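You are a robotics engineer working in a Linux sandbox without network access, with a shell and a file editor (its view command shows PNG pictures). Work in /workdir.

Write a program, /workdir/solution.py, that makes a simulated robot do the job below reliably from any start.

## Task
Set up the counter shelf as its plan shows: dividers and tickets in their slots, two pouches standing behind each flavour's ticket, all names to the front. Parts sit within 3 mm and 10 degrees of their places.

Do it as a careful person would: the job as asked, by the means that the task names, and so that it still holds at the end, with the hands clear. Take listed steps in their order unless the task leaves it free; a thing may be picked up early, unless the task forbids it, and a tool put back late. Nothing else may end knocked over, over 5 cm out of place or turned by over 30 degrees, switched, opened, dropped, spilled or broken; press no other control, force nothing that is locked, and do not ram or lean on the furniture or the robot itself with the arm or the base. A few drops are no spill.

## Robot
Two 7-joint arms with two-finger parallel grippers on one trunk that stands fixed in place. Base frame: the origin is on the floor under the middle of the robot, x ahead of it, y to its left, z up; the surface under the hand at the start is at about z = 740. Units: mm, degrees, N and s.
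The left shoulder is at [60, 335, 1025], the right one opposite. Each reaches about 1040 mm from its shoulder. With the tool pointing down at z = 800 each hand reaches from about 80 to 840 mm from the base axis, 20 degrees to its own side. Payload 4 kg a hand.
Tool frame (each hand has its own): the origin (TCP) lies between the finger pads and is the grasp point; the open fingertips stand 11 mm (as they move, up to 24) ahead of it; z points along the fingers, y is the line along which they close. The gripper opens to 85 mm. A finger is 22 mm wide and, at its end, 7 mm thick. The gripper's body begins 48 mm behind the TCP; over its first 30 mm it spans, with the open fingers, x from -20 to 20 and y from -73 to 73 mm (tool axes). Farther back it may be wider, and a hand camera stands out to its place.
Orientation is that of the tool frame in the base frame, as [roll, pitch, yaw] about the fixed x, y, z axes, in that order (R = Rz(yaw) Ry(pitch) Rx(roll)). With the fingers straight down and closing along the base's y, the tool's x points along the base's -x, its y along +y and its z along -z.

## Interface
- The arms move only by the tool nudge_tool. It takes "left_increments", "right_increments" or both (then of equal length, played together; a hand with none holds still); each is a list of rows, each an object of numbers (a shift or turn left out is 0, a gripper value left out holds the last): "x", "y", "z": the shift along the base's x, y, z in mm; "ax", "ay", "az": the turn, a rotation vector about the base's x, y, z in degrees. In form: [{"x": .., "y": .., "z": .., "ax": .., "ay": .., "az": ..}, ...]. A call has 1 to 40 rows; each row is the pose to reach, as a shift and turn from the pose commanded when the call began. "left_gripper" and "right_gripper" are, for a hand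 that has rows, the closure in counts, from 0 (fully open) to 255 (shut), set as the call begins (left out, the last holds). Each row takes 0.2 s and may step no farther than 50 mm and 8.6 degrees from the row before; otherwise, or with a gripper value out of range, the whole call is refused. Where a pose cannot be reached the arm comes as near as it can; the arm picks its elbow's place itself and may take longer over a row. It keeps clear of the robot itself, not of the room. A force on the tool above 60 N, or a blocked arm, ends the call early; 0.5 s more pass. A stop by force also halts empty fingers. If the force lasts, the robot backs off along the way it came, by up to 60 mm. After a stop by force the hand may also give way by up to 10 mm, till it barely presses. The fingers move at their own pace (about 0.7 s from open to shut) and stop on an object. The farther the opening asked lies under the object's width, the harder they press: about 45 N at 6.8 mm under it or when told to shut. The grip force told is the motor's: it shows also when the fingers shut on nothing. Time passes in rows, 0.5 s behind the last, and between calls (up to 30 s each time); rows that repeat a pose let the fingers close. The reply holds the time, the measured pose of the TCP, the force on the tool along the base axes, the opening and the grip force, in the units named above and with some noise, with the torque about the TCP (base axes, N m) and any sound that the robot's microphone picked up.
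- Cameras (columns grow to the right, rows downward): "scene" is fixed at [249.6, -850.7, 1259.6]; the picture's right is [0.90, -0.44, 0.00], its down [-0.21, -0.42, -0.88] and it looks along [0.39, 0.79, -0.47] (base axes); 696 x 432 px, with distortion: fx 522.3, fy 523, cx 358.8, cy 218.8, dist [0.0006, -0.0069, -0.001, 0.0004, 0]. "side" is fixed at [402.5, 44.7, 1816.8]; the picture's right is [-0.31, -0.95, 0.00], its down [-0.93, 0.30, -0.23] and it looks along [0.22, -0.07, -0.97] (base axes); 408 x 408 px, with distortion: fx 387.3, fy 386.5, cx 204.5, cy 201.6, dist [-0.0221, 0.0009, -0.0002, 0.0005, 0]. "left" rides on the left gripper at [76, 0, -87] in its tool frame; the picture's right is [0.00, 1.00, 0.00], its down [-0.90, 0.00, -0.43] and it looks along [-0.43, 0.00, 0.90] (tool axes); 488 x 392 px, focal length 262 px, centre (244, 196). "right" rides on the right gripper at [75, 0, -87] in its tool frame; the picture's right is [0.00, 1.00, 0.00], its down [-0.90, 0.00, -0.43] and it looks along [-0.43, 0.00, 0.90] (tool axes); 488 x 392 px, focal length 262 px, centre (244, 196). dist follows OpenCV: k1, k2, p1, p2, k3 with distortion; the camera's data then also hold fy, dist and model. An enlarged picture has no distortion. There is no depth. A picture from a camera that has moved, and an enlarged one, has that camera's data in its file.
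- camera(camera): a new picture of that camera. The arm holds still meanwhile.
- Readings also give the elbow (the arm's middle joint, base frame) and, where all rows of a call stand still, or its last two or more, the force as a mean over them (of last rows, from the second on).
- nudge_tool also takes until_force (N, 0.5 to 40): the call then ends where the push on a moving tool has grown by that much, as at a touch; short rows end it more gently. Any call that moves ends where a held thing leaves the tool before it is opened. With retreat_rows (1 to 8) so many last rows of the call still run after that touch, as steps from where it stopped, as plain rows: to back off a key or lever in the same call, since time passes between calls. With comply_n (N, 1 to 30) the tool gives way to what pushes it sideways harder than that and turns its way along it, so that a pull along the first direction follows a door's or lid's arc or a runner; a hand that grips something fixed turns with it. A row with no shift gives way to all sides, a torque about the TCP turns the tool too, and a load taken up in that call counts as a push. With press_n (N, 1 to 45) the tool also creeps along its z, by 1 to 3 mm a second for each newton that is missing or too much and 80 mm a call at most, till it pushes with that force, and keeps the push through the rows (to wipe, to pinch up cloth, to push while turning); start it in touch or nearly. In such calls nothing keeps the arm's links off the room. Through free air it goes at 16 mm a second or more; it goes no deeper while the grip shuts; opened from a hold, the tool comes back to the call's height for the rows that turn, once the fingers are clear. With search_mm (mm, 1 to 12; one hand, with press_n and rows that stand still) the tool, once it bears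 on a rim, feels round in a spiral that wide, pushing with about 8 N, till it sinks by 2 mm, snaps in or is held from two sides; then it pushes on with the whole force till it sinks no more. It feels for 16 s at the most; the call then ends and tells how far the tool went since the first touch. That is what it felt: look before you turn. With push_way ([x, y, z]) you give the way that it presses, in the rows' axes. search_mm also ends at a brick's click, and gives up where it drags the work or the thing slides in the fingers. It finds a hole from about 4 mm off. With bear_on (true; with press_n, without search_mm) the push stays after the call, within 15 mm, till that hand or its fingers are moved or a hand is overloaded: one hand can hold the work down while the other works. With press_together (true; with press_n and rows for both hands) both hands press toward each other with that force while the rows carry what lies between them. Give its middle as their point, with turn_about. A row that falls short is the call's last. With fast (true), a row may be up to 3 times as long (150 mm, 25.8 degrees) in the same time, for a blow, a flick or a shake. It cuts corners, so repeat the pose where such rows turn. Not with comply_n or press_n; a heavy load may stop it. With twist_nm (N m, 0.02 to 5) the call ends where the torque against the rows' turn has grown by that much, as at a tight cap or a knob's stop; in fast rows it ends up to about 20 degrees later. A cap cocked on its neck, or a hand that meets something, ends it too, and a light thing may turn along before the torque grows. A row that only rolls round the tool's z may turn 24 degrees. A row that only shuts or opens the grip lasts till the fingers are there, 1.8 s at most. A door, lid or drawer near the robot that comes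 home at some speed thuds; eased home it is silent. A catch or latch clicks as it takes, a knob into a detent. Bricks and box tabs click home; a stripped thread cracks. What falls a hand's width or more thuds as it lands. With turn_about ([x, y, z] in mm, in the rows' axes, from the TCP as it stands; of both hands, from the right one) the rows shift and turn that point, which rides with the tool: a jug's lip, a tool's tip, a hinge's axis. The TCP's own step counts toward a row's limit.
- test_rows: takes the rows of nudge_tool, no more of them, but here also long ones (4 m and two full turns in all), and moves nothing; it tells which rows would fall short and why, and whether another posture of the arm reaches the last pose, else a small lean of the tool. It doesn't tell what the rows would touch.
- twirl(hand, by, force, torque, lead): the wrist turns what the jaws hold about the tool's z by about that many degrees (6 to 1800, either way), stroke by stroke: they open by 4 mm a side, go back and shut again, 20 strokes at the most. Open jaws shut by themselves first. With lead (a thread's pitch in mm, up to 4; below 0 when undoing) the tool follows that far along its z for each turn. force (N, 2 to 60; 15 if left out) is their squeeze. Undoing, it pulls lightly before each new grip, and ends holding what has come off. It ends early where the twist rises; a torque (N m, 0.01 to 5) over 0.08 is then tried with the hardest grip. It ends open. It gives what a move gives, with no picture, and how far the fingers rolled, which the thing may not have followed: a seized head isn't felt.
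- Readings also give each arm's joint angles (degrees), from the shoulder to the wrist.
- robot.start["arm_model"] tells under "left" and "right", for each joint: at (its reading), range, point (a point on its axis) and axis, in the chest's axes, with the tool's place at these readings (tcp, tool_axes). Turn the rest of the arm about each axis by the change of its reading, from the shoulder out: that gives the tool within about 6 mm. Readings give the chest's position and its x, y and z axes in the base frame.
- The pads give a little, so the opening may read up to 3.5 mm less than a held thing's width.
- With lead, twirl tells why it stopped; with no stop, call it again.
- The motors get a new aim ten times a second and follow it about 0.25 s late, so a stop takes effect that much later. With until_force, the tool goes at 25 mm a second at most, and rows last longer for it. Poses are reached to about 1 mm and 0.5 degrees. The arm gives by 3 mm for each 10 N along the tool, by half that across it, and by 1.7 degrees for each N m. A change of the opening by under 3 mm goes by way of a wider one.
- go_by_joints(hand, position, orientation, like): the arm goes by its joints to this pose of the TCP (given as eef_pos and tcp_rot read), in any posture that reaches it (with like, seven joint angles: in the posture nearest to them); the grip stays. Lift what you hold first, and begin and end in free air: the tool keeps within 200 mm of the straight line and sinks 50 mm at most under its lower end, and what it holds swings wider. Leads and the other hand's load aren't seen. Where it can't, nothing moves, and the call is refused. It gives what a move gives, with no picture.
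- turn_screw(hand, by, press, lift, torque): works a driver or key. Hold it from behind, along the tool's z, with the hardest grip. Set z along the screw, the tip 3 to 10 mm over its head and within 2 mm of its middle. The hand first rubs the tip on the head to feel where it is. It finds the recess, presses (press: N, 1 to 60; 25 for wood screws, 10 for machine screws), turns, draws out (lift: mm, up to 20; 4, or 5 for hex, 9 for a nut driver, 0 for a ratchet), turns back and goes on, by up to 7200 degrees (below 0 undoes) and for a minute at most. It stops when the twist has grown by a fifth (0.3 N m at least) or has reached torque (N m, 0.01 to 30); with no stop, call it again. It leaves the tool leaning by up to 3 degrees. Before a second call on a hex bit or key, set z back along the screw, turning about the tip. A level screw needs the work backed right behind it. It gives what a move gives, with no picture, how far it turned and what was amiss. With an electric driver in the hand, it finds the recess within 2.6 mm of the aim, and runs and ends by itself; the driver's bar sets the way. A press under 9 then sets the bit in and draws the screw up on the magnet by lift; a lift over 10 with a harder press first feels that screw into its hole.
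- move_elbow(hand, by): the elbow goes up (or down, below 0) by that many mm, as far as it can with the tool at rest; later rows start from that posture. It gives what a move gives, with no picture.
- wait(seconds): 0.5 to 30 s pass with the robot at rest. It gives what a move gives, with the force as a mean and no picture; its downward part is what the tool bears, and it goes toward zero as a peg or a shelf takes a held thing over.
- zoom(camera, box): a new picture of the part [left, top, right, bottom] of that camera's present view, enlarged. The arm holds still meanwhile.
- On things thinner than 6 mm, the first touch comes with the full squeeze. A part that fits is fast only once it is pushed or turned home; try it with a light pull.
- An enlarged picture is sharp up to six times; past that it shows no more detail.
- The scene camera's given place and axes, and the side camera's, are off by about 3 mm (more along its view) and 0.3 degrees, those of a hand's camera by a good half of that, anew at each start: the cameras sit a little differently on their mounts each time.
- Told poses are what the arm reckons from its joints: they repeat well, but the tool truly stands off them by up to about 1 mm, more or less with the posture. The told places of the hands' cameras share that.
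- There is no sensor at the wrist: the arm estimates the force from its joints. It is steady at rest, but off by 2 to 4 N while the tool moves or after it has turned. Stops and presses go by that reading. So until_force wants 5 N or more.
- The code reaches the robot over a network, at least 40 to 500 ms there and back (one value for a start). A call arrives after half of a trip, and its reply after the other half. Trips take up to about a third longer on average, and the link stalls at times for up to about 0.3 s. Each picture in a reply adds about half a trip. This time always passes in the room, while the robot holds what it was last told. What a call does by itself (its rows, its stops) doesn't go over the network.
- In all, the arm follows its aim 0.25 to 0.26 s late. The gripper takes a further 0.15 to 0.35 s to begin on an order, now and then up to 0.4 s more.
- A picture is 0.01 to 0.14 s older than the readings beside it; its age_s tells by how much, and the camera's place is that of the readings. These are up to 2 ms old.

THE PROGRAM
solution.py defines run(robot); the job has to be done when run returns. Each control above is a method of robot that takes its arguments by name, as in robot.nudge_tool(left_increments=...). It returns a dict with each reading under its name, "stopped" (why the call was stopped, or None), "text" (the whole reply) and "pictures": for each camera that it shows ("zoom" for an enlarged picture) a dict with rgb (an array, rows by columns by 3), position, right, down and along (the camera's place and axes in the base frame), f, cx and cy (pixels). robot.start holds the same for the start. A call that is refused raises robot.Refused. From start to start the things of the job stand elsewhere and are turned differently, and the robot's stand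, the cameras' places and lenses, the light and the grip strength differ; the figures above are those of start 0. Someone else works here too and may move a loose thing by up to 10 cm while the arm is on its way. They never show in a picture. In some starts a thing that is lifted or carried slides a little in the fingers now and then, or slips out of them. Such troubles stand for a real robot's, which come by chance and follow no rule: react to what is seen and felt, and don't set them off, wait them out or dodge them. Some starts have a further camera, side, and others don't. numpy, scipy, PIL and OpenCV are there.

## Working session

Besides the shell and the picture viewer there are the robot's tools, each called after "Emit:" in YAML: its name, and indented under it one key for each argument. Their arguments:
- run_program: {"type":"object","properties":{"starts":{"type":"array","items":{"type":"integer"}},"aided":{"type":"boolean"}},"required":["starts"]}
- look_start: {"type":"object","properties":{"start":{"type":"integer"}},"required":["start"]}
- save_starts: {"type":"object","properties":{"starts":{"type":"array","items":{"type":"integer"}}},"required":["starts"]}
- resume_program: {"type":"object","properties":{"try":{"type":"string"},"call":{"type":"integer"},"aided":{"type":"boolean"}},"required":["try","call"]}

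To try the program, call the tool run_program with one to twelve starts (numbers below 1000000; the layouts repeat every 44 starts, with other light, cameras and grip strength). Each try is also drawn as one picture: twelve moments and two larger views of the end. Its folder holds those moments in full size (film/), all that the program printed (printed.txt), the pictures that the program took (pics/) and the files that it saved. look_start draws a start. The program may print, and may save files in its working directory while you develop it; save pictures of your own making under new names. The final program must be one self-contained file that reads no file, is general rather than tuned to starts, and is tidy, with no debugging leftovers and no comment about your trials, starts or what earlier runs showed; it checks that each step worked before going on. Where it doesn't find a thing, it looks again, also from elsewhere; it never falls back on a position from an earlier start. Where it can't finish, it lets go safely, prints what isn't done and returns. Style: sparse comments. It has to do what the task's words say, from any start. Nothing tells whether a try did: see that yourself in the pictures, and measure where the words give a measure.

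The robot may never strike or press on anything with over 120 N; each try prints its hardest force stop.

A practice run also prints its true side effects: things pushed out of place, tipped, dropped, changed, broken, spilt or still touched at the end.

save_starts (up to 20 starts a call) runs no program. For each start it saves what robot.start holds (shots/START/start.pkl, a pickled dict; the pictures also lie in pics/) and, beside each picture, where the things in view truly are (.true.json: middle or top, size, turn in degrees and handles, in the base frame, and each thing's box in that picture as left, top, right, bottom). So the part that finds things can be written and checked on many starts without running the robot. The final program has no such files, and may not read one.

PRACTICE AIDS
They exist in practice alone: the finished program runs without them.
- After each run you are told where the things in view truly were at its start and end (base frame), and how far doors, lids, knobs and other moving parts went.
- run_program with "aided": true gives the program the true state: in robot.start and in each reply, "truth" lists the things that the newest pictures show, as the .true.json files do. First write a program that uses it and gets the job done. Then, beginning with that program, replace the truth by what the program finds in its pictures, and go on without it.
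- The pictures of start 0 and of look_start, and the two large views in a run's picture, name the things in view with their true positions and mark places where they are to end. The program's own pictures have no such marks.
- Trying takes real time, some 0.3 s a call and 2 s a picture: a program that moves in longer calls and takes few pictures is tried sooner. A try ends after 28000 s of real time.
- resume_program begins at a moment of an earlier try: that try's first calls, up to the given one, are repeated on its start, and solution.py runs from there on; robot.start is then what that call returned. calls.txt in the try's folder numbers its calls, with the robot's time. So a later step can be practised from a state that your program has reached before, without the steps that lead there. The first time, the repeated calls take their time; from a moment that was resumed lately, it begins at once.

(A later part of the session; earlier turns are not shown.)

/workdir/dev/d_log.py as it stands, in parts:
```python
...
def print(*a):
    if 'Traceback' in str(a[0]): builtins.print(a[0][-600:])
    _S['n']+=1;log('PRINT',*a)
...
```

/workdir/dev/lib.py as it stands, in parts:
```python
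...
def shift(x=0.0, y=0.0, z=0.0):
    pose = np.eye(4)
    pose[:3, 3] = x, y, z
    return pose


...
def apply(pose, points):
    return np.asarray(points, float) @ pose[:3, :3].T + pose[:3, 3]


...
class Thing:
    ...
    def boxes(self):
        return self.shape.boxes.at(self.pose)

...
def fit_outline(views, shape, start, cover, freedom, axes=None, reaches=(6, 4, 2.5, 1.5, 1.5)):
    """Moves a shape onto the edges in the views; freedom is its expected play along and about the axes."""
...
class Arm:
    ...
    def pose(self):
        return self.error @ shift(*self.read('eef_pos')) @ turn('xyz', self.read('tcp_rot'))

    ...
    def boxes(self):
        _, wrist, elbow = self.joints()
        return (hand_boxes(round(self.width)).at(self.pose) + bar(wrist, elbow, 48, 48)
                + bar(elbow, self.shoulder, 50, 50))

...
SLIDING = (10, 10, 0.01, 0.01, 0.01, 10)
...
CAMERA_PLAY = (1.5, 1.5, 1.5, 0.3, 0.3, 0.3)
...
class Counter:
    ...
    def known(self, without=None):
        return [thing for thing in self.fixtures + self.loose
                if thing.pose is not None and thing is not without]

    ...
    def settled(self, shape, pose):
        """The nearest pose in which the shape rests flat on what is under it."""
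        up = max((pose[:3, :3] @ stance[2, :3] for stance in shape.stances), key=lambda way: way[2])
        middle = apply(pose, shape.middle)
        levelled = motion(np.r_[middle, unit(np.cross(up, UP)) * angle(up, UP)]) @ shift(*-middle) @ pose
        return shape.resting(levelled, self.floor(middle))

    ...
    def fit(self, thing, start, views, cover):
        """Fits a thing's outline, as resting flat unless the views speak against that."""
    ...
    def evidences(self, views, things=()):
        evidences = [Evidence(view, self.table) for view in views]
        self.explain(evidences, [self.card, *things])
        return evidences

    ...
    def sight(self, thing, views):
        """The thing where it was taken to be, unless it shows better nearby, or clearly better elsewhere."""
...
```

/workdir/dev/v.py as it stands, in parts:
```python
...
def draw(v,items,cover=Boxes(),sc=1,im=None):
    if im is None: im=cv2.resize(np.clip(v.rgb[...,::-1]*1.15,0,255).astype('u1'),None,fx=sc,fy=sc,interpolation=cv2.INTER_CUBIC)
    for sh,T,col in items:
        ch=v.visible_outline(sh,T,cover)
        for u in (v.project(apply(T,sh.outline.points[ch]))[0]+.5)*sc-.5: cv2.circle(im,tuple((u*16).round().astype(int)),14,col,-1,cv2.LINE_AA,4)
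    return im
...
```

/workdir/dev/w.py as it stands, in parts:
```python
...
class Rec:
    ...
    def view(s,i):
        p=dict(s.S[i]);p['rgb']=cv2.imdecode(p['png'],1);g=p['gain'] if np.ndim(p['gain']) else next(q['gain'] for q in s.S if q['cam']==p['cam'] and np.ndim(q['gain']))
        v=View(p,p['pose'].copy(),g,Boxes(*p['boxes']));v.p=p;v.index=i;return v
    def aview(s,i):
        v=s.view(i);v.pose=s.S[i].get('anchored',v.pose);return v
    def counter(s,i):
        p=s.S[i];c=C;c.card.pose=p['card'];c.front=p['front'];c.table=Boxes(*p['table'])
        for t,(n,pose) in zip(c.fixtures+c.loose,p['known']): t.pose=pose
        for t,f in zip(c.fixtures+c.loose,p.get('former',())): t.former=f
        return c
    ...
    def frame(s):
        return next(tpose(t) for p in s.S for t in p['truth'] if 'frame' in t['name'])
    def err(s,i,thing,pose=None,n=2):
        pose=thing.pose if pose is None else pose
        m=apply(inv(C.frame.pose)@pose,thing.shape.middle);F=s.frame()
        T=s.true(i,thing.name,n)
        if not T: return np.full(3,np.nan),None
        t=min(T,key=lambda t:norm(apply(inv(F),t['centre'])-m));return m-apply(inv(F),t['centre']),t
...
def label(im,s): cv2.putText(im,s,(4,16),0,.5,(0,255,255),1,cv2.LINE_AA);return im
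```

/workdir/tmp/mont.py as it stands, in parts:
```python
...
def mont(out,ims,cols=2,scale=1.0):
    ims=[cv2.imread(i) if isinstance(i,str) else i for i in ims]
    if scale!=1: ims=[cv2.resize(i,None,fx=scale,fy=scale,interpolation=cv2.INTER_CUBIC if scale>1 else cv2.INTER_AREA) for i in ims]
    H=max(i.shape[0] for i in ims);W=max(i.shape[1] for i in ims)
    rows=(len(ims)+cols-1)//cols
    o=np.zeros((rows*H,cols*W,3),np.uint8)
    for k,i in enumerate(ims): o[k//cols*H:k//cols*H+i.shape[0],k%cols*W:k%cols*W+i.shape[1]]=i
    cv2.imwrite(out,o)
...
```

View /workdir/tmp/a.png

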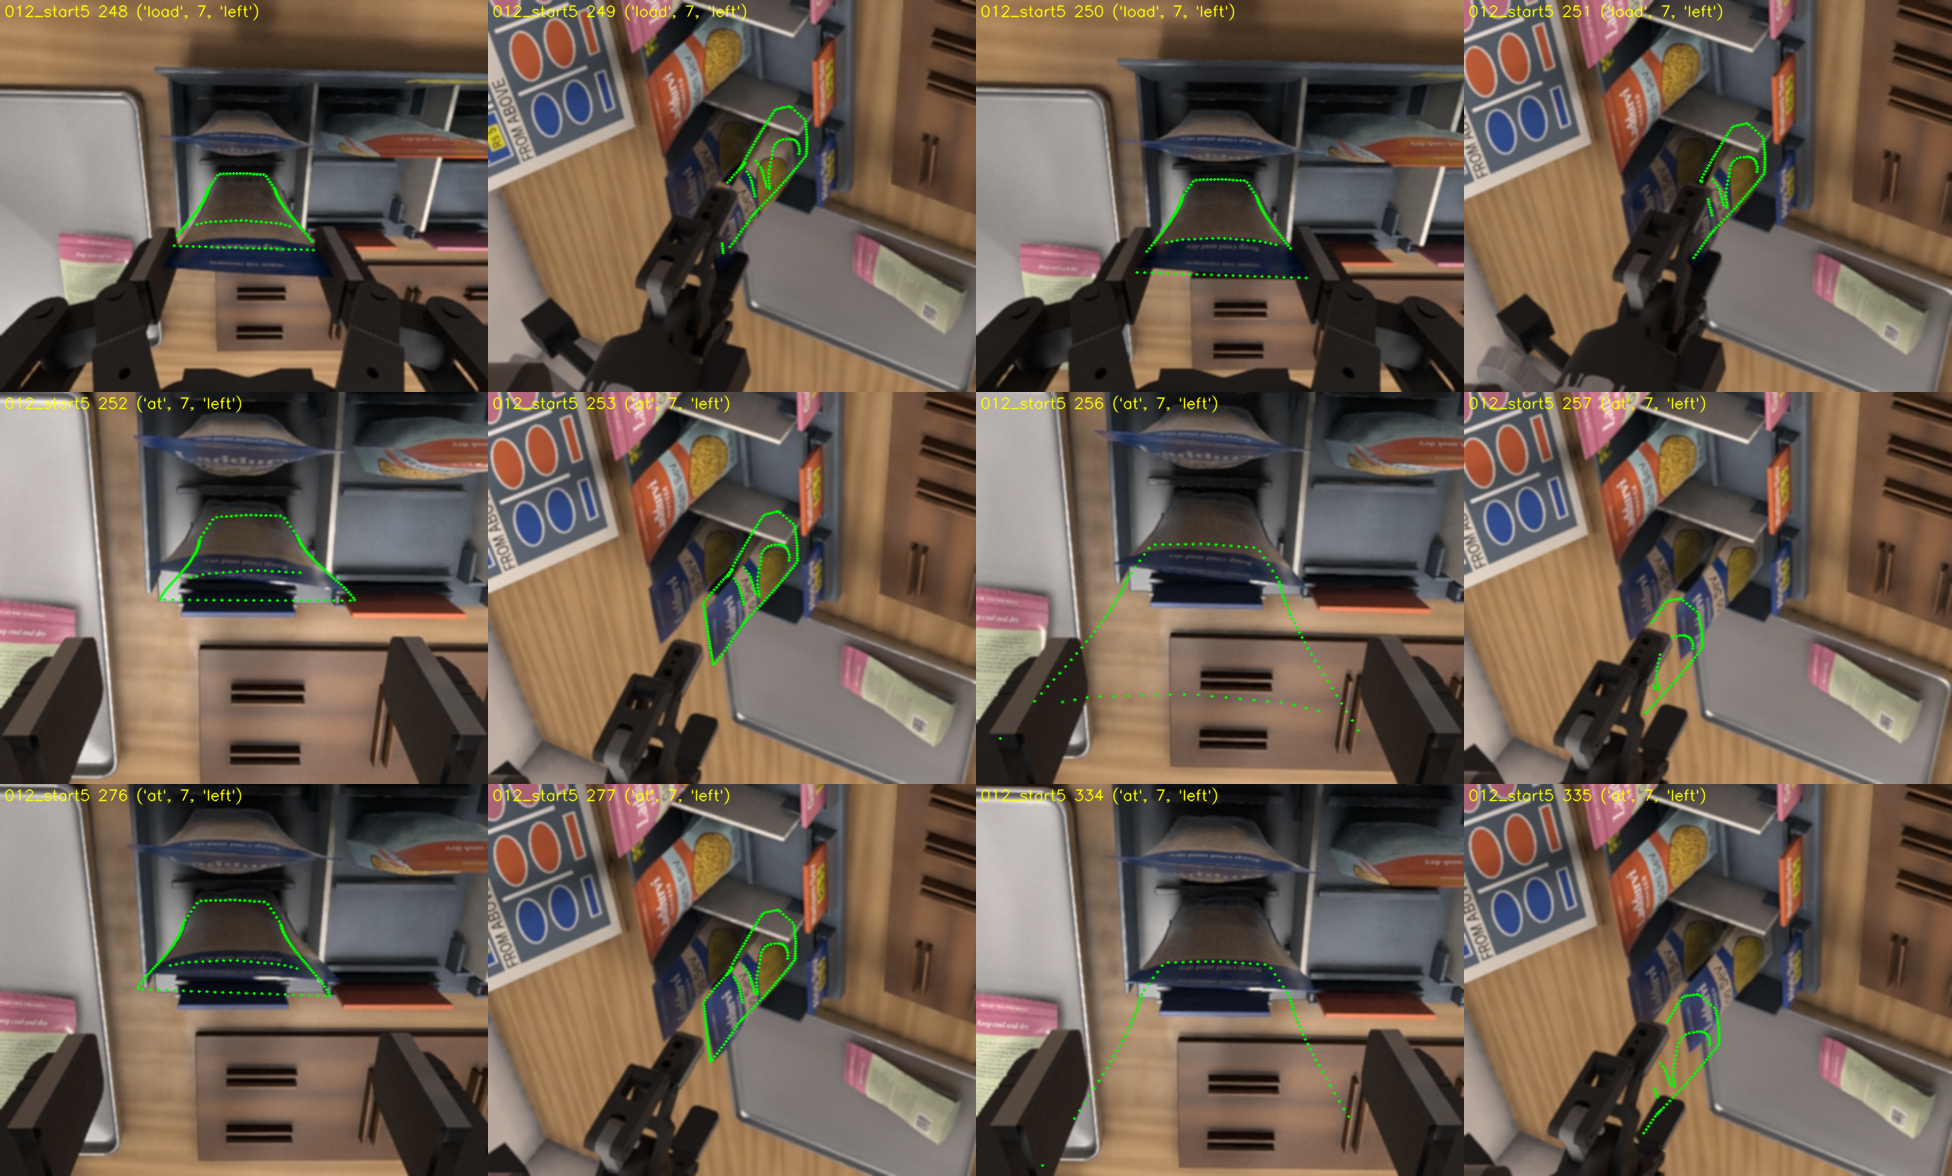

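```bash
cd /workdir/dev && cat t34.py; cat > t35.py <<'E'
from w import *
for a in sys.argv[1:]:
  n,*I=a.split(':');R=Rec(n)
  for i in map(int,I):
    c=R.counter(i);t=c.loose[R.S[i]['tag'][1]];V=[R.aview(i),R.aview(i+1)];ev=c.evidences(V,c.known(t));cover=c.boxes(t)
    e,T=R.err(i,t);print(n,i,t.name,'start err',e)
    s=c.sight(t,V);print('  sight',R.err(i,t,s.pose)[0],np.array(s[1:]))
    tp=c.frame.pose@shift(*-e[:2])@inv(c.frame.pose)@t.pose
    for re in ((1.5,1.5),(2.5,1.5,1.5),(5,2.5,1.5)):
        f=fit_outline(V,t.shape,c.settled(t.shape,tp),cover,SLIDING,reaches=re);print('  from truth',re,R.err(i,t,f.pose)[0],round(f.support,2),[round(fit_outline([v],t.shape,f.pose,cover,(1e-3,)*6,reaches=(1.5,)).support,2) for v in V])
E
python3 t35.py 012_start5:252:256:264:276 012_start3:402 012_start8:312:360 012_start4:58 012_start3:76
```

```text
# look_at replay
from w import *
import pickle
rows=[];t0=time.time()
for n in sys.argv[1:]:
    R=Rec(n)
    for i in R.tagged('at'):
        c=R.counter(i);t=c.loose[R.S[i]['tag'][1]];s=c.sight(t,[R.aview(i),R.aview(i+1)]);e,tr=R.err(i,t,s.pose)
        rows.append((n[-2:],i,t.name,e,s.edges,s.colour,s.area,s.oddness,abs(apply(inv(c.frame.pose),s.pose[:3,3]))[:2].max()<170 and s.oddness<.05))
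print('%.1fs each'%((time.time()-t0)/len(rows)))
for kind in ('divider','ticket','pouch'):
    G=[r for r in rows if kind in r[2]]
    print(kind,len(G),'edges',np.percentile([r[4] for r in G],(0,10,50)),'colour',np.percentile([r[5] for r in G],(0,10,50)),'err',np.percentile([norm(r[3]) for r in G],(50,90,100)))
E=np.array([r[3] for r in rows if 'pouch' in r[2] and r[8]]);print('in frame',len(E),E.mean(0),E.std(0),abs(E).max(0))
for r in rows:
    if not norm(r[3])<4: print(r[:3],r[3].round(1),np.round(r[4:8],2))
012_start5 252 aloo sev pouch start err [-0.82 -3.69  0.25]
  sight [ 4.63 -7.61  0.25] [0.53 0.26 0.33 0.  ]
  from truth (1.5, 1.5) [ 0.31 -1.04  0.25] 0.47 [np.float64(0.68), np.float64(0.28)]
  from truth (2.5, 1.5, 1.5) [-0.1  -1.23  0.25] 0.49 [np.float64(0.69), np.float64(0.28)]
  from truth (5, 2.5, 1.5) [-0.15 -1.27  0.25] 0.48 [np.float64(0.69), np.float64(0.28)]
012_start5 256 aloo sev pouch start err [ 4.68 -7.59  0.25]
  sight [ 3.66 -7.54  0.25] [0.52 0.19 0.34 0.  ]
  from truth (1.5, 1.5) [-0.5  -1.14  0.25] 0.45 [np.float64(0.66), np.float64(0.29)]
  from truth (2.5, 1.5, 1.5) [-0.52 -1.24  0.25] 0.45 [np.float64(0.66), np.float64(0.29)]
  from truth (5, 2.5, 1.5) [-0.43 -1.14  0.25] 0.45 [np.float64(0.66), np.float64(0.29)]
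012_start5 264 aloo sev pouch start err [ 1.42 -2.91  0.25]
  sight [-1.51 -6.8   0.25] [0.55 0.26 0.33 0.1 ]
  from truth (1.5, 1.5) [ 1.32 -0.23  0.25] 0.47 [np.float64(0.67), np.float64(0.25)]
  from truth (2.5, 1.5, 1.5) [ 1.36 -0.27  0.25] 0.47 [np.float64(0.68), np.float64(0.25)]
  from truth (5, 2.5, 1.5) [ 1.38 -0.34  0.25] 0.46 [np.float64(0.65), np.float64(0.25)]
012_start5 276 aloo sev pouch start err [ 0.82 -3.19  0.25]
  sight [-1.51 -4.84  0.25] [0.51 0.18 0.34 0.  ]
  from truth (1.5, 1.5) [ 0.55 -0.5   0.25] 0.43 [np.float64(0.7), np.float64(0.21)]
  from truth (2.5, 1.5, 1.5) [ 0.61 -0.5   0.25] 0.43 [np.float64(0.71), np.float64(0.21)]
  from truth (5, 2.5, 1.5) [ 0.65 -0.5   0.25] 0.43 [np.float64(0.7), np.float64(0.21)]
012_start3 402 aloo sev pouch start err [ 0.6  -4.9   0.25]
  sight [ 1.4  -7.3   0.25] [0.6  0.26 0.33 0.  ]
  from truth (1.5, 1.5) [-0.57 -0.32  0.25] 0.49 [np.float64(0.61), np.float64(0.35)]
  from truth (2.5, 1.5, 1.5) [-0.7  -0.43  0.25] 0.48 [np.float64(0.6), np.float64(0.35)]
  from truth (5, 2.5, 1.5) [ 0.07 -0.49  0.25] 0.49 [np.float64(0.61), np.float64(0.35)]
012_start8 312 aloo sev pouch start err [ 0.63 -1.5   0.25]
  sight [-4.31 -3.49  0.25] [0.4  0.17 0.29 0.  ]
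  from truth (1.5, 1.5) [-0.72 -0.33  0.25] 0.42 [np.float64(0.56), np.float64(0.24)]
  from truth (2.5, 1.5, 1.5) [-0.75 -0.35  0.25] 0.42 [np.float64(0.56), np.float64(0.24)]
  from truth (5, 2.5, 1.5) [-0.74 -0.41  0.25] 0.42 [np.float64(0.56), np.float64(0.25)]
012_start8 360 gathiya pouch start err [ 2.36 -3.54  0.25]
  sight [ 0.78 -5.12  0.25] [ 0.51 -0.24  0.34  0.  ]
  from truth (1.5, 1.5) [0.93 1.31 0.25] 0.45 [np.float64(0.55), np.float64(0.36)]
  from truth (2.5, 1.5, 1.5) [0.92 1.34 0.25] 0.45 [np.float64(0.55), np.float64(0.36)]
  from truth (5, 2.5, 1.5) [0.95 1.34 0.25] 0.46 [np.float64(0.56), np.float64(0.36)]
012_start4 58 divider start err [ 0.06 -0.28  0.  ]
  sight [ 0.16 -5.86  0.  ] [0.89 0.9  0.35 0.  ]
  from truth (1.5, 1.5) [0.21 1.52 0.  ] 0.75 [np.float64(0.98), np.float64(0.52)]
  from truth (2.5, 1.5, 1.5) [0.21 1.53 0.  ] 0.75 [np.float64(0.98), np.float64(0.52)]
  from truth (5, 2.5, 1.5) [0.21 1.53 0.  ] 0.75 [np.float64(0.98), np.float64(0.52)]
012_start3 76 divider start err [1.3  0.05 0.  ]
  sight [-0.48 -5.91  0.  ] [0.88 0.89 0.35 0.  ]
  from truth (1.5, 1.5) [-0.17  0.89  0.  ] 0.76 [np.float64(0.96), np.float64(0.47)]
  from truth (2.5, 1.5, 1.5) [-0.17  0.91  0.  ] 0.75 [np.float64(0.96), np.float64(0.47)]
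  from truth (5, 2.5, 1.5) [-0.17  0.88  0.  ] 0.75 [np.float64(0.96), np.float64(0.47)]
```

```bash
cd /workdir/dev && cat t27.py; cat > t36.py <<'E'
from w import *
ims=[]
for a in sys.argv[1:]:
  n,*I=a.split(':');R=Rec(n)
  for i in map(int,I):
    c=R.counter(i);f=c.frame;cover=c.boxes(f)
    v,w=R.view(i),R.aview(i)
    d=apply(inv(f.pose)@w.pose@inv(v.pose)@f.pose,(0,0,30))-(0,0,30)
    sup=[round(fit_outline([u],f.shape,f.pose,cover,(1e-3,)*6,reaches=(1.5,)).support,2) for u in (v,w)]
    print(n,i,'anchor shift',d,sup,'eye',apply(inv(f.pose),v.eye).round())
    im=draw(v,[(f.shape,f.pose,(0,0,255))],cover,2);im=draw(w,[(f.shape,f.pose,(0,255,0))],cover,2,im)
    ims.append(label(im,'%s %d'%(n,i)))
mont('/workdir/tmp/a.png',ims,2)
E
python3 t36.py 012_start5:253 012_start3:403:77 012_start4:59
```

```text
# anchoring statistics: shift of the frame's nearest visible part by the anchoring, from the raw camera pose
from w import *
rows=[]
for n in sys.argv[1:]:
    R=Rec(n)
    for i,p in enumerate(R.S):
        if i<6 or i>600 or not p['tag'] or p['tag'][2]!=p['cam']: continue
        c=R.counter(i);v=R.view(i);a=p['cam'];r=p['reading']
        err=p['T'][a]@inv(shift(*r[a+'_eef_pos'])@turn('xyz',r[a+'_tcp_rot']));v.pose=inv(err)@v.pose
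        out=[]
        for F in (c.frame,c.rack):
            fit=fit_widely([v],F.shape,F.pose,c.boxes(F),(1.5,1.5,1.5,.3,.3,.3),5,v.pose)
            one=fit_outline([v],F.shape,F.pose,c.boxes(F),(1.5,1.5,1.5,.3,.3,.3),v.pose,(4,2.5,1.5))
            m=apply(inv(F.pose),c.loose[p['tag'][1]].middle())
            d=apply(inv(F.pose)@fit.pose,m)-m;d1=apply(inv(F.pose)@one.pose,m)-m
            rows.append((n,i,a,F.name,fit.count,fit.support,d,one.support,d1))
import pickle;pickle.dump(rows,open('/workdir/tmp/anch.pkl','wb'))
for nm in ('frame','rack'):
  for lo,hi in ((30,80),(80,150),(150,250),(250,400),(400,9999)):
    L=[r for r in rows if r[3]==nm and lo<=r[4]<hi]
    if L: print(nm,lo,len(L),'sup',np.percentile([r[5] for r in L],(5,50,95)),'d',np.percentile([norm(r[6]) for r in L],(50,90,100)),'one',np.percentile([r[7] for r in L],(5,50)),np.percentile([norm(r[8]) for r in L],(50,90,100)))
for r in [r for r in rows if r[3]=='frame' and r[4]>80 and r[5]>.4 and norm(r[6])>4.5][:25]: print(r[0][-1],r[1],r[2],r[4],'%.2f'%r[5],r[6].round(1),'%.2f'%r[7],r[8].round(1))
012_start5 253 anchor shift [ 0.02 -0.01 -0.02] [np.float64(0.45), np.float64(0.45)] eye [ 393. -274.  454.]
012_start3 403 anchor shift [ 0.01 -0.02 -0.05] [np.float64(0.51), np.float64(0.51)] eye [ 395. -272.  449.]
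012_start3 77 anchor shift [ 1.45 -6.33 -1.68] [np.float64(0.49), np.float64(0.6)] eye [-403. -263.  450.]
012_start4 59 anchor shift [ 1.02 -6.57 -2.19] [np.float64(0.5), np.float64(0.65)] eye [-399. -263.  449.]
```

View /workdir/tmp/a.png

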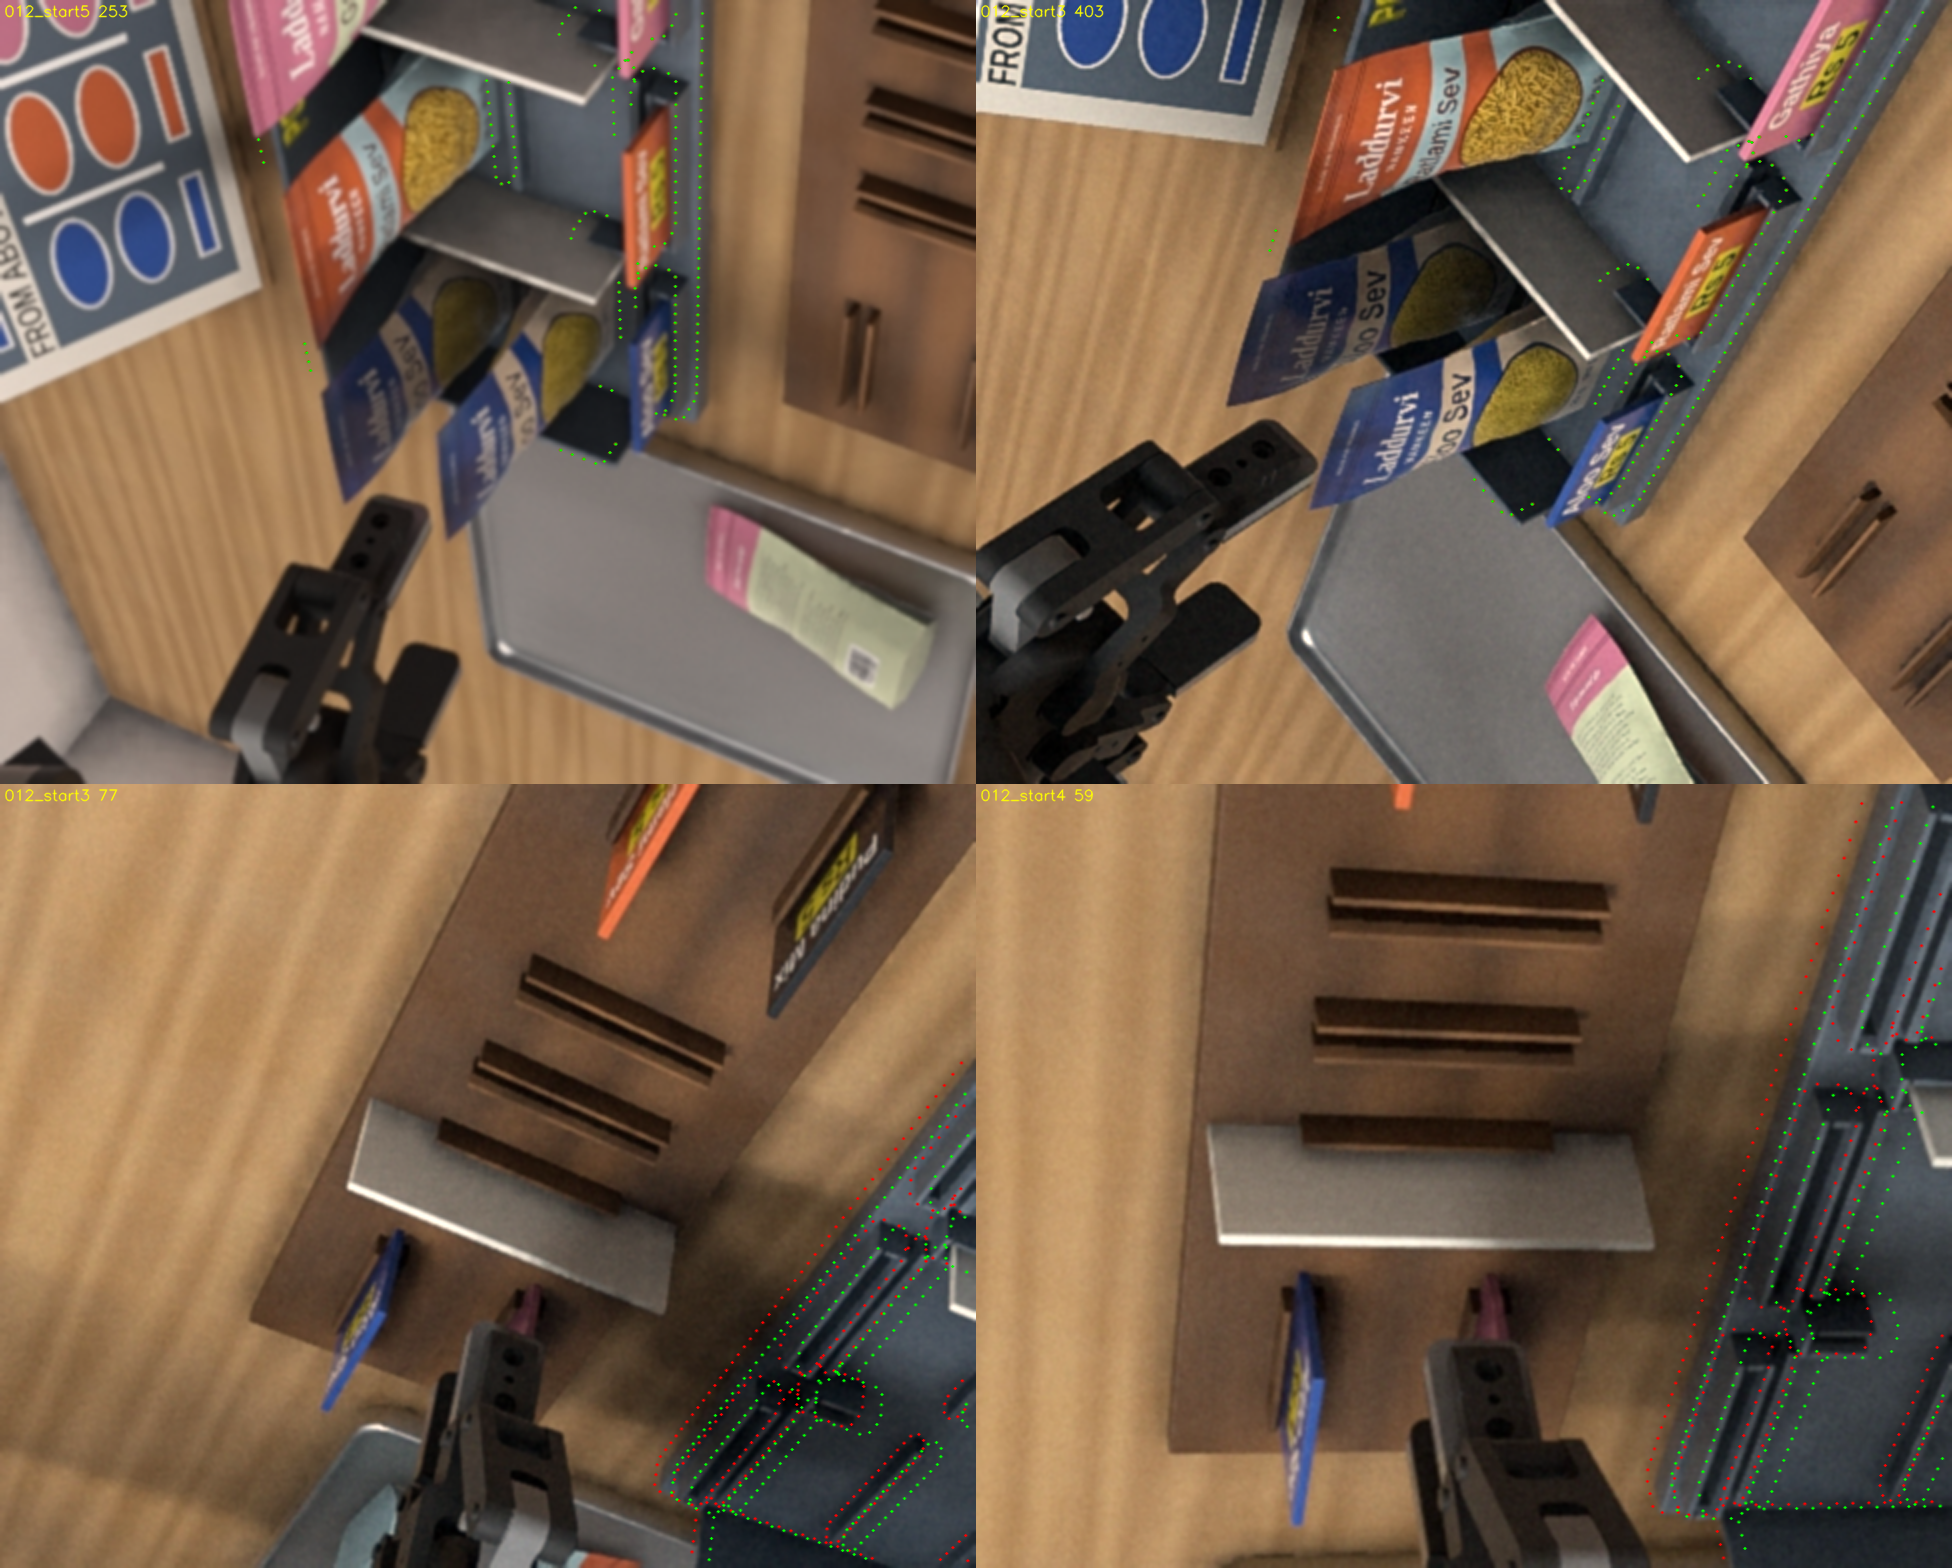

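```bash
cd /workdir/dev && cat > t37.py <<'E'
from w import *
ims=[]
for a in sys.argv[1:]:
  n,*I=a.split(':');R=Rec(n)
  for i in map(int,I):
    c=R.counter(i);f=c.frame;cover=c.boxes(f)
    w=R.aview(i);fit=fit_outline([w],f.shape,f.pose,cover,CAMERA_PLAY,w.pose,(3,2,1.5));print(i,fit.support,apply(inv(f.pose),w.eye).round())
    ims.append(label(draw(w,[(f.shape,fit.pose,(0,255,0))],cover,2,cv2.resize(np.clip(255*(w.rgb[...,::-1]/190)**.7,0,255).astype('u1'),None,fx=2,fy=2,interpolation=cv2.INTER_CUBIC)),'%s %d'%(n,i)))
mont('/workdir/tmp/a.png',ims,2)
E
python3 t37.py 012_start4:8:10:14:16
```

```text
8 0.6977306881270722 [-197.  -62.  269.]
10 0.7898427557606352 [-197.  -62.  269.]
14 0.6623266320074565 [-217. -297.  300.]
16 0.713979786700017 [-217. -297.  300.]
```

View /workdir/tmp/a.png

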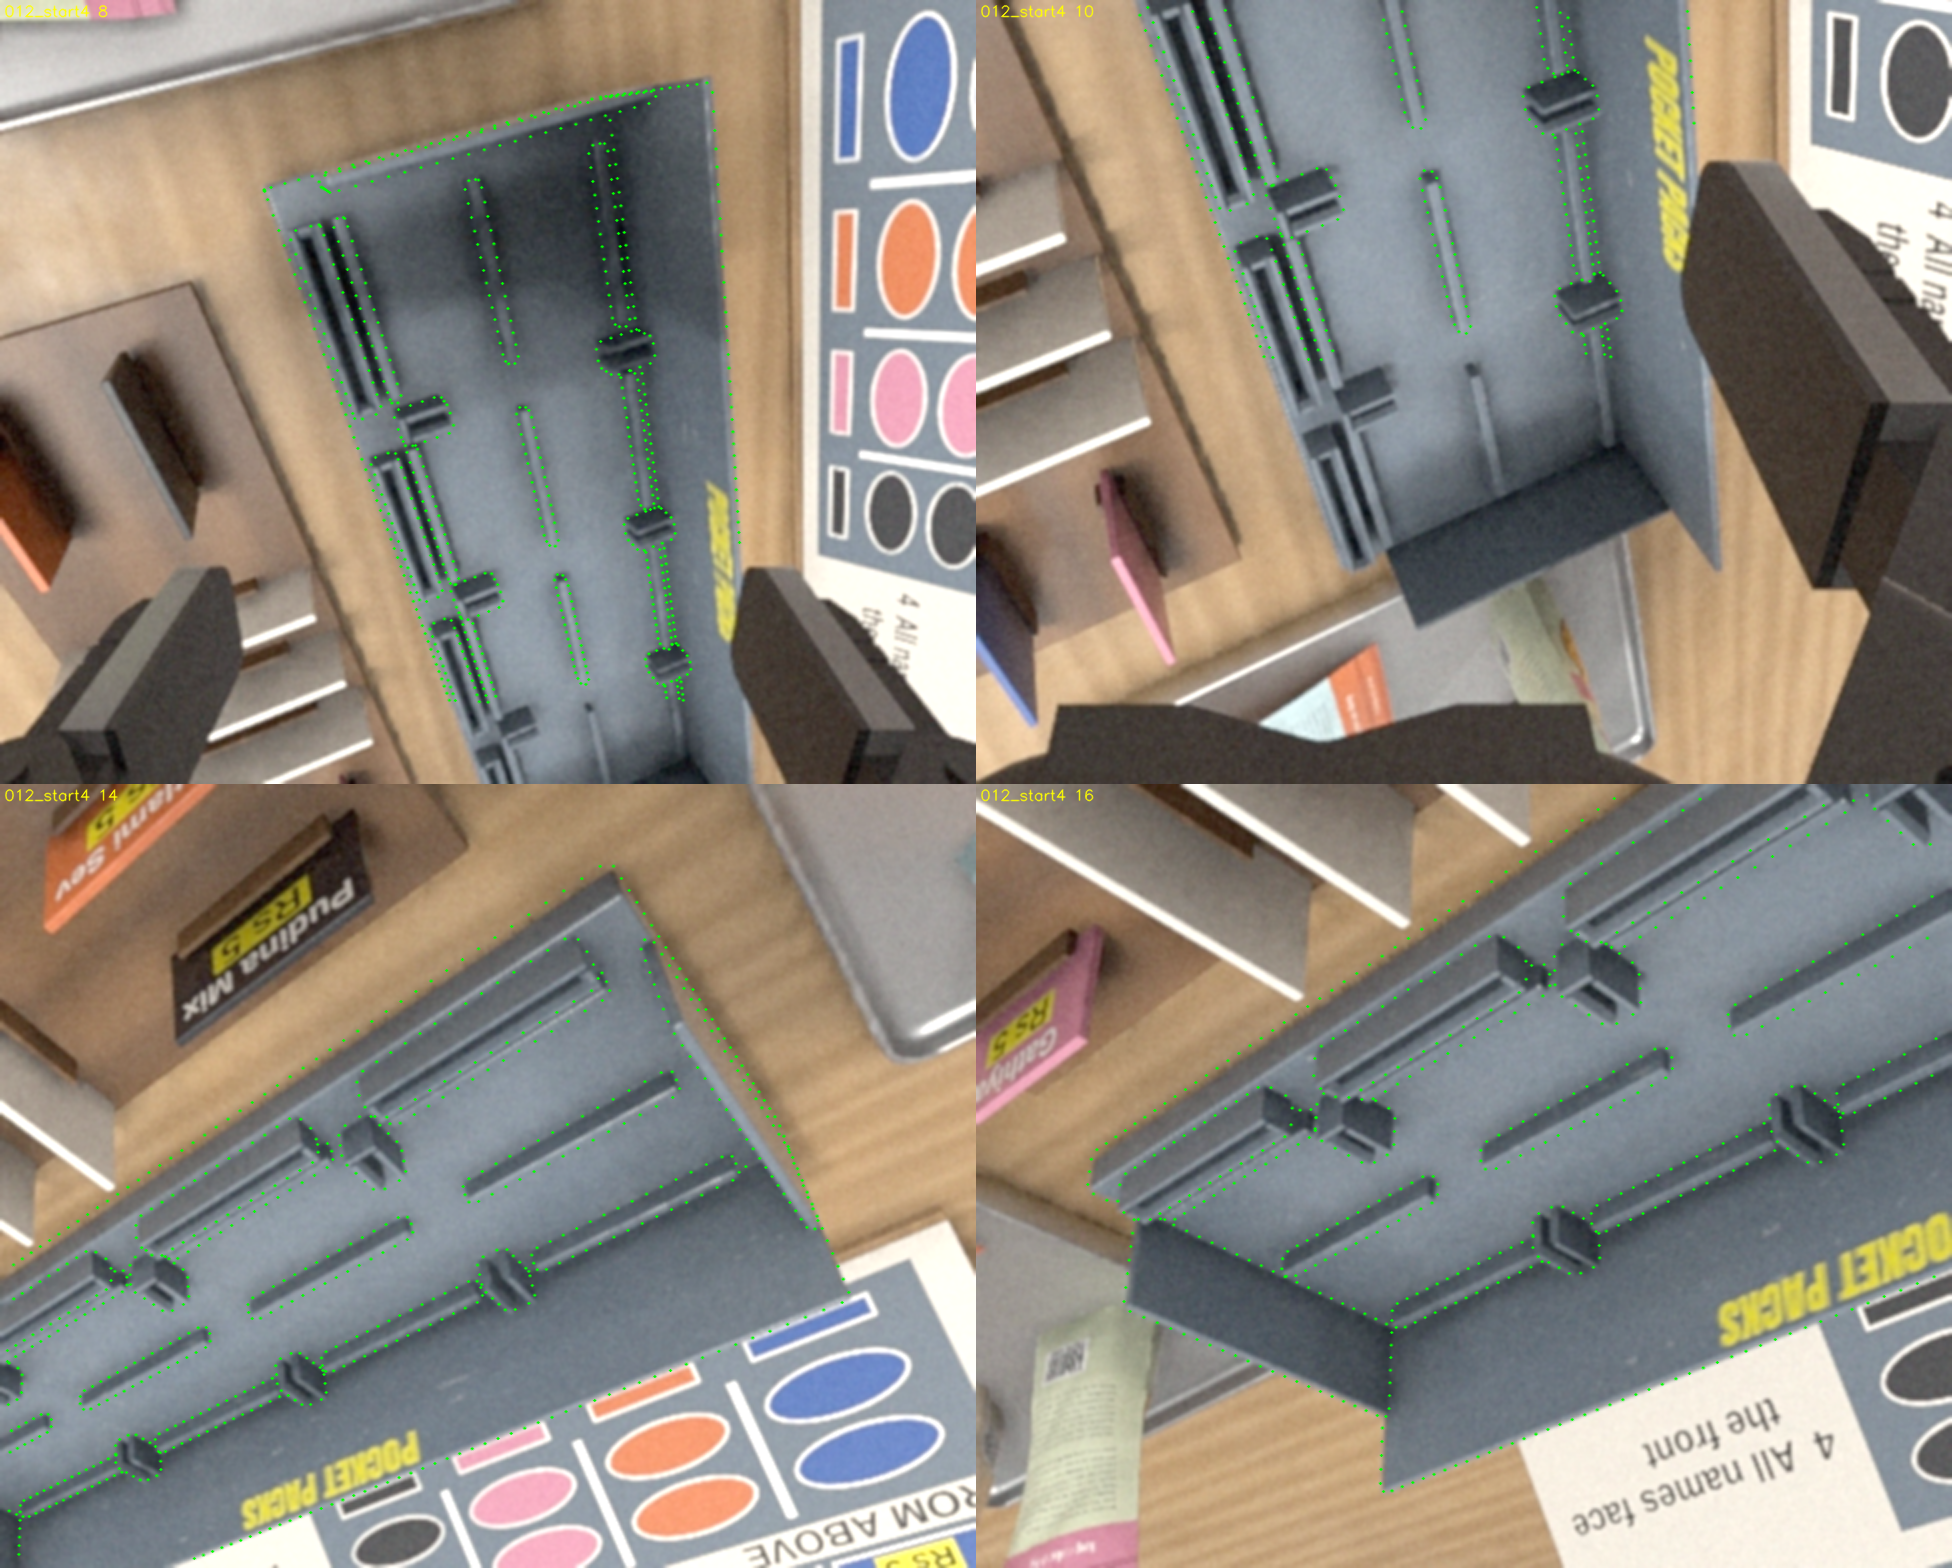

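```bash
cd /workdir/dev && grep -n "CARRY pudina ticket" -A16 ../runs/012_start1/log.txt | head -24 | cut -c1-175; echo; grep -n "doesnt go in" -B34 ../runs/012_start8/log.txt | head -36 | cut -c1-175
```

```text
179:CARRY pudina ticket r w3 [0 0 -100] to [135 -56 32] $0.6
180-    431.8 r n {right_gripper: 194} [383 -413.3 1139.1] q [-88 0 -37 102 -39 86 -7] E 53 -324 F [1 1 -2] w 20.0 0.1 hardest press of base, trunk or arm so far: 81 N stops s
181-    438.5 r n [520.8 -4.7 850.8] q [10 56 -53 75 45 70 24] E 402 -277 F [1 0 -1] w 20.0 0.0 hardest press of base, trunk or arm so far: 81 N stops so far: 2
182- AT 106 [-113.4 -127.4 26] ERR [1.6 0.6 0] y-90 t0/0 e0.81 c0.37 a0.16 o0.0
183-    441.3 r n [521.4 -6.7 825.5] q [10 58 -52 77 46 67 24] E 409 -276 F [1 1 0] w 20.0 0.0 hardest press of base, trunk or arm so far: 81 N stops so far: 2
184-    443.5 r n {until_force: 12} [521.7 -5.7 790.7] q [11 60 -50 78 48 63 23] E 418 -269 F [-2 -1 0] w 20.0 0.1 hardest press of base, trunk or arm so far: 81 N stops so fa
185-    444.8 r n {right_gripper: 255} [521.8 -5.7 790.7] q [11 60 -50 78 48 63 23] E 418 -269 F [-2 -1 0] w 2.8 15.4 hardest press of base, trunk or arm so far: 81 N stops so
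186-    446.6 r n {until_force: 15} [522.1 -5.9 816.2] q [10 58 -51 77 46 66 24] E 411 -273 F [0 0 -1] w 2.8 15.4 hardest press of base, trunk or arm so far: 81 N stops so far
187-    450.3 r n [591.8 -254.8 861.6] q [-20 54 -56 81 45 69 49] E 372 -452 F [2 1 -1] w 0.0 15.5 hardest press of base, trunk or arm so far: 81 N stops so far: 2 row 13: the
188-PRINT right hand: row 13: the held thing left the tool
189-    451.8 r n [591.5 -254.7 899.9] q [-20 51 -57 78 43 73 51] E 360 -448 F [1 0 0] w 0.0 15.5 hardest press of base, trunk or arm so far: 81 N stops so far: 2
190-    458.3 r n [383 -412.1 1140.3] q [-110 0 -59 102 -39 86 -6] E 54 -322 F [0 0 -2] w 0.0 15.6 hardest press of base, trunk or arm so far: 81 N stops so far: 2
191-    463.9 r g [382.1 -412.2 1140.1] q [-2 -4 46 105 -37 84 -10] E 36 -336 F [2 0 0] w 0.0 14.7 hardest press of base, trunk or arm so far: 81 N stops so far: 2
192-    465.7 r n {right_gripper: 0} [382.6 -412.6 1140.4] q [-2 -4 46 104 -37 84 -10] E 39 -337 F [2 1 -1] w 85.2 0.1 hardest press of base, trunk or arm so far: 81 N stops s
193-  FRAME 0.5
194-    481.5 l n [587.4 3.4 923.4] q [17 40 -32 82 38 50 -127] E 319 259 F [-2 2 -3] w 85.2 0.0 hardest press of base, trunk or arm so far: 81 N stops so far: 2
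195-    484.5 r n [604.9 -239.2 928.9] q [30 32 33 93 -27 48 -73] E 257 -225 F [1 -1 -1] w 85.2 0.1 hardest press of base, trunk or arm so far: 81 N stops so far: 2

162-    418.8 r n {until_force: 15} [572.9 -244.5 817.3] q [-28 53 -45 90 20 47 74] E 351 -493 F [-2 -1 -3] w 2.6 23.6
163-    422.2 r n [692.5 7.3 862.4] q [9 66 -40 42 18 70 60] E 439 -279 F [-2 0 -1] w 2.6 24.2
164-  LOAD 118 [-136.1 -56 98.8] up [5 0 100] ERR [0.9 -1 1.8] y-90 t0/3 change [1.6 -0.1 -2.1 0 -3.1 0] anchor [0.2 1.2 0.3]
165-    424.3 r n [692.6 5.2 860.3] q [6 66 -41 45 17 67 62] E 441 -296 F [1 0 -2] w 2.6 24.1
166-    426.8 r n {until_force: 10} [692.9 4.5 815.2] q [6 69 -42 47 19 62 62] E 450 -300 F [1 -1 0] w 2.6 23.8
167-  LOAD 120 [-134.7 -55.7 52.6] ERR [1.3 -0.7 2.6] y-90 t3/0 change [0.1 0 0.1 0 0 0] anchor [0.2 1.3 0.9]
168-    428.6 r n [692.6 5.1 813.2] q [5 69 -42 47 19 62 62] E 450 -300 F [0 -1 1] w 2.6 23.8
169-    431.1 r n {until_force: 10} [692.5 4.2 798.7] q [5 70 -41 48 19 60 62] E 453 -300 F [-2 -1 0] w 2.6 24.1 row 9: FORCE
170-  LOAD 122 [-134.7 -56.4 36.8] ERR [0.3 -1.4 3.8] y-90 t3/0 change [0.2 0 0.2 0 0 0] anchor [-0.1 1.3 1.6]
171-    433.2 r n {until_force: 10} [693.5 5.1 813.7] q [6 69 -41 47 19 62 62] E 450 -298 F [-1 1 -2] w 2.6 23.8
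172-  LOAD 124 [-135.3 -55.2 51.6] ERR [0.7 -0.2 3.6] y-90 t2/0 change [-0.1 0.1 0 0 0 0] anchor [0 1.2 1.5]
173-    434.9 r n [693.4 4.9 813.5] q [6 69 -41 47 19 62 62] E 450 -298 F [0 1 -1] w 2.6 24.5
174-    437.3 r n {until_force: 10} [692.5 4.7 798.6] q [6 70 -41 48 19 61 62] E 453 -298 F [-2 1 1] w 2.6 24.3 row 9: FORCE
175-  LOAD 126 [-134.9 -56.5 36.9] ERR [0.1 -1.5 3.9] y-90 t2/0 change [0.2 0 0.2 0 0 0] anchor [-0.2 1.1 2]
176-    439.4 r n {until_force: 10} [693.4 4.6 813.5] q [6 69 -41 47 18 62 62] E 450 -298 F [3 -3 -1] w 2.6 23.6
177-  LOAD 128 [-134.9 -55.3 51.8] ERR [0.1 -0.3 3.8] y-90 t2/0 change [0 0.1 0 0 0 0] anchor [-0.1 1.1 2]
178-    441.2 r n [691.4 5.7 812.3] q [6 69 -41 48 18 62 62] E 450 -298 F [2 -2 0] w 2.6 23.5
179-    443.6 r n {until_force: 10} [691.5 4.9 798] q [6 70 -41 48 19 60 62] E 452 -297 F [0 2 2] w 2.6 23.7 row 9: FORCE
180-  LOAD 130 [-135.1 -57.8 36.6] ERR [0.9 -0.8 3.6] y-90 t1/1 change [0.2 -0.1 0.2 0 0 0] anchor [-0.6 0.9 2.5]
181-    445.7 r n {until_force: 10} [693.6 4.5 813.6] q [6 69 -41 47 18 62 62] E 450 -299 F [0 0 -2] w 2.6 24.0
182-  LOAD 132 [-134.9 -55.5 52.6] ERR [0.1 -0.5 4.6] y-90 t2/0 change [-0.1 0 0.1 0 0 0] anchor [-0.5 1 2.9]
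183-    447.3 r n [695 3.9 812.2] q [6 69 -41 47 18 62 63] E 451 -298 F [0 0 -1] w 2.6 23.4
184-    449.2 r n {until_force: 10} [695.3 4.6 808.9] q [6 70 -41 47 18 62 63] E 451 -297 F [2 -1 -1] w 2.6 24.1 row 6: FORCE
185-  LOAD 134 [-135 -53.7 47.6] ERR [0 -0.7 3.6] y-90 t0/0 change [0 0.2 0.1 0 0 0.1] anchor [-0.6 1 2.7]
186-    450.8 r n {until_force: 10} [692.6 4.4 812.7] q [6 69 -41 47 18 62 63] E 451 -299 F [0 1 0] w 2.6 23.7
187-  LOAD 136 [-134.8 -56.7 51.2] ERR [0.2 -1.7 2.2] y-90 t0/0 change [0.1 0 0.1 0 0 0] anchor [-0.6 0.8 2.5]
188-    452.5 r n [691.5 3 812.7] q [5 69 -41 48 18 62 63] E 450 -301 F [0 2 0] w 2.6 23.7
189-    454.9 r n {until_force: 10} [691.6 3.9 797] q [5 70 -41 48 18 60 63] E 453 -300 F [0 -1 3] w 2.6 24.2 row 9: FORCE
190-  LOAD 138 [-134.6 -57.8 35.6] ERR [-0.6 -0.8 3.6] y-90 t0/0 change [0.1 -0.1 0.1 0 0 0] anchor [-0.7 1 2.7]
191-    457.1 r n {until_force: 10} [694.1 4.7 813.5] q [6 69 -41 47 18 62 63] E 450 -298 F [0 1 -1] w 2.6 23.7
192-  LOAD 140 [-134.8 -54.9 47.5] up [-1 0 100] ERR [0.2 -0.9 -0.5] y-90 t0/1 change [-2.8 0 4 0 0.8 0] anchor [-0.3 1 2.7]
193-    458.9 r n [694.5 6.7 816.7] q [6 69 -40 46 18 63 63] E 449 -293 F [-1 2 0] w 2.6 23.5
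194-    460.9 r n {until_force: 10} [694.9 6.5 809.2] q [6 70 -40 46 18 62 63] E 451 -293 F [0 -1 2] w 2.6 23.8 row 7: FORCE
195-  LOAD 142 [-136.4 -54 44.9] ERR [0.6 -1 0.9] y-90 t1/0 change [1 0.2 -1.6 -0.1 -0.6 0.1] anchor [-0.4 1.1 2.7]
196:PRINT the aloo ticket doesnt go in
```

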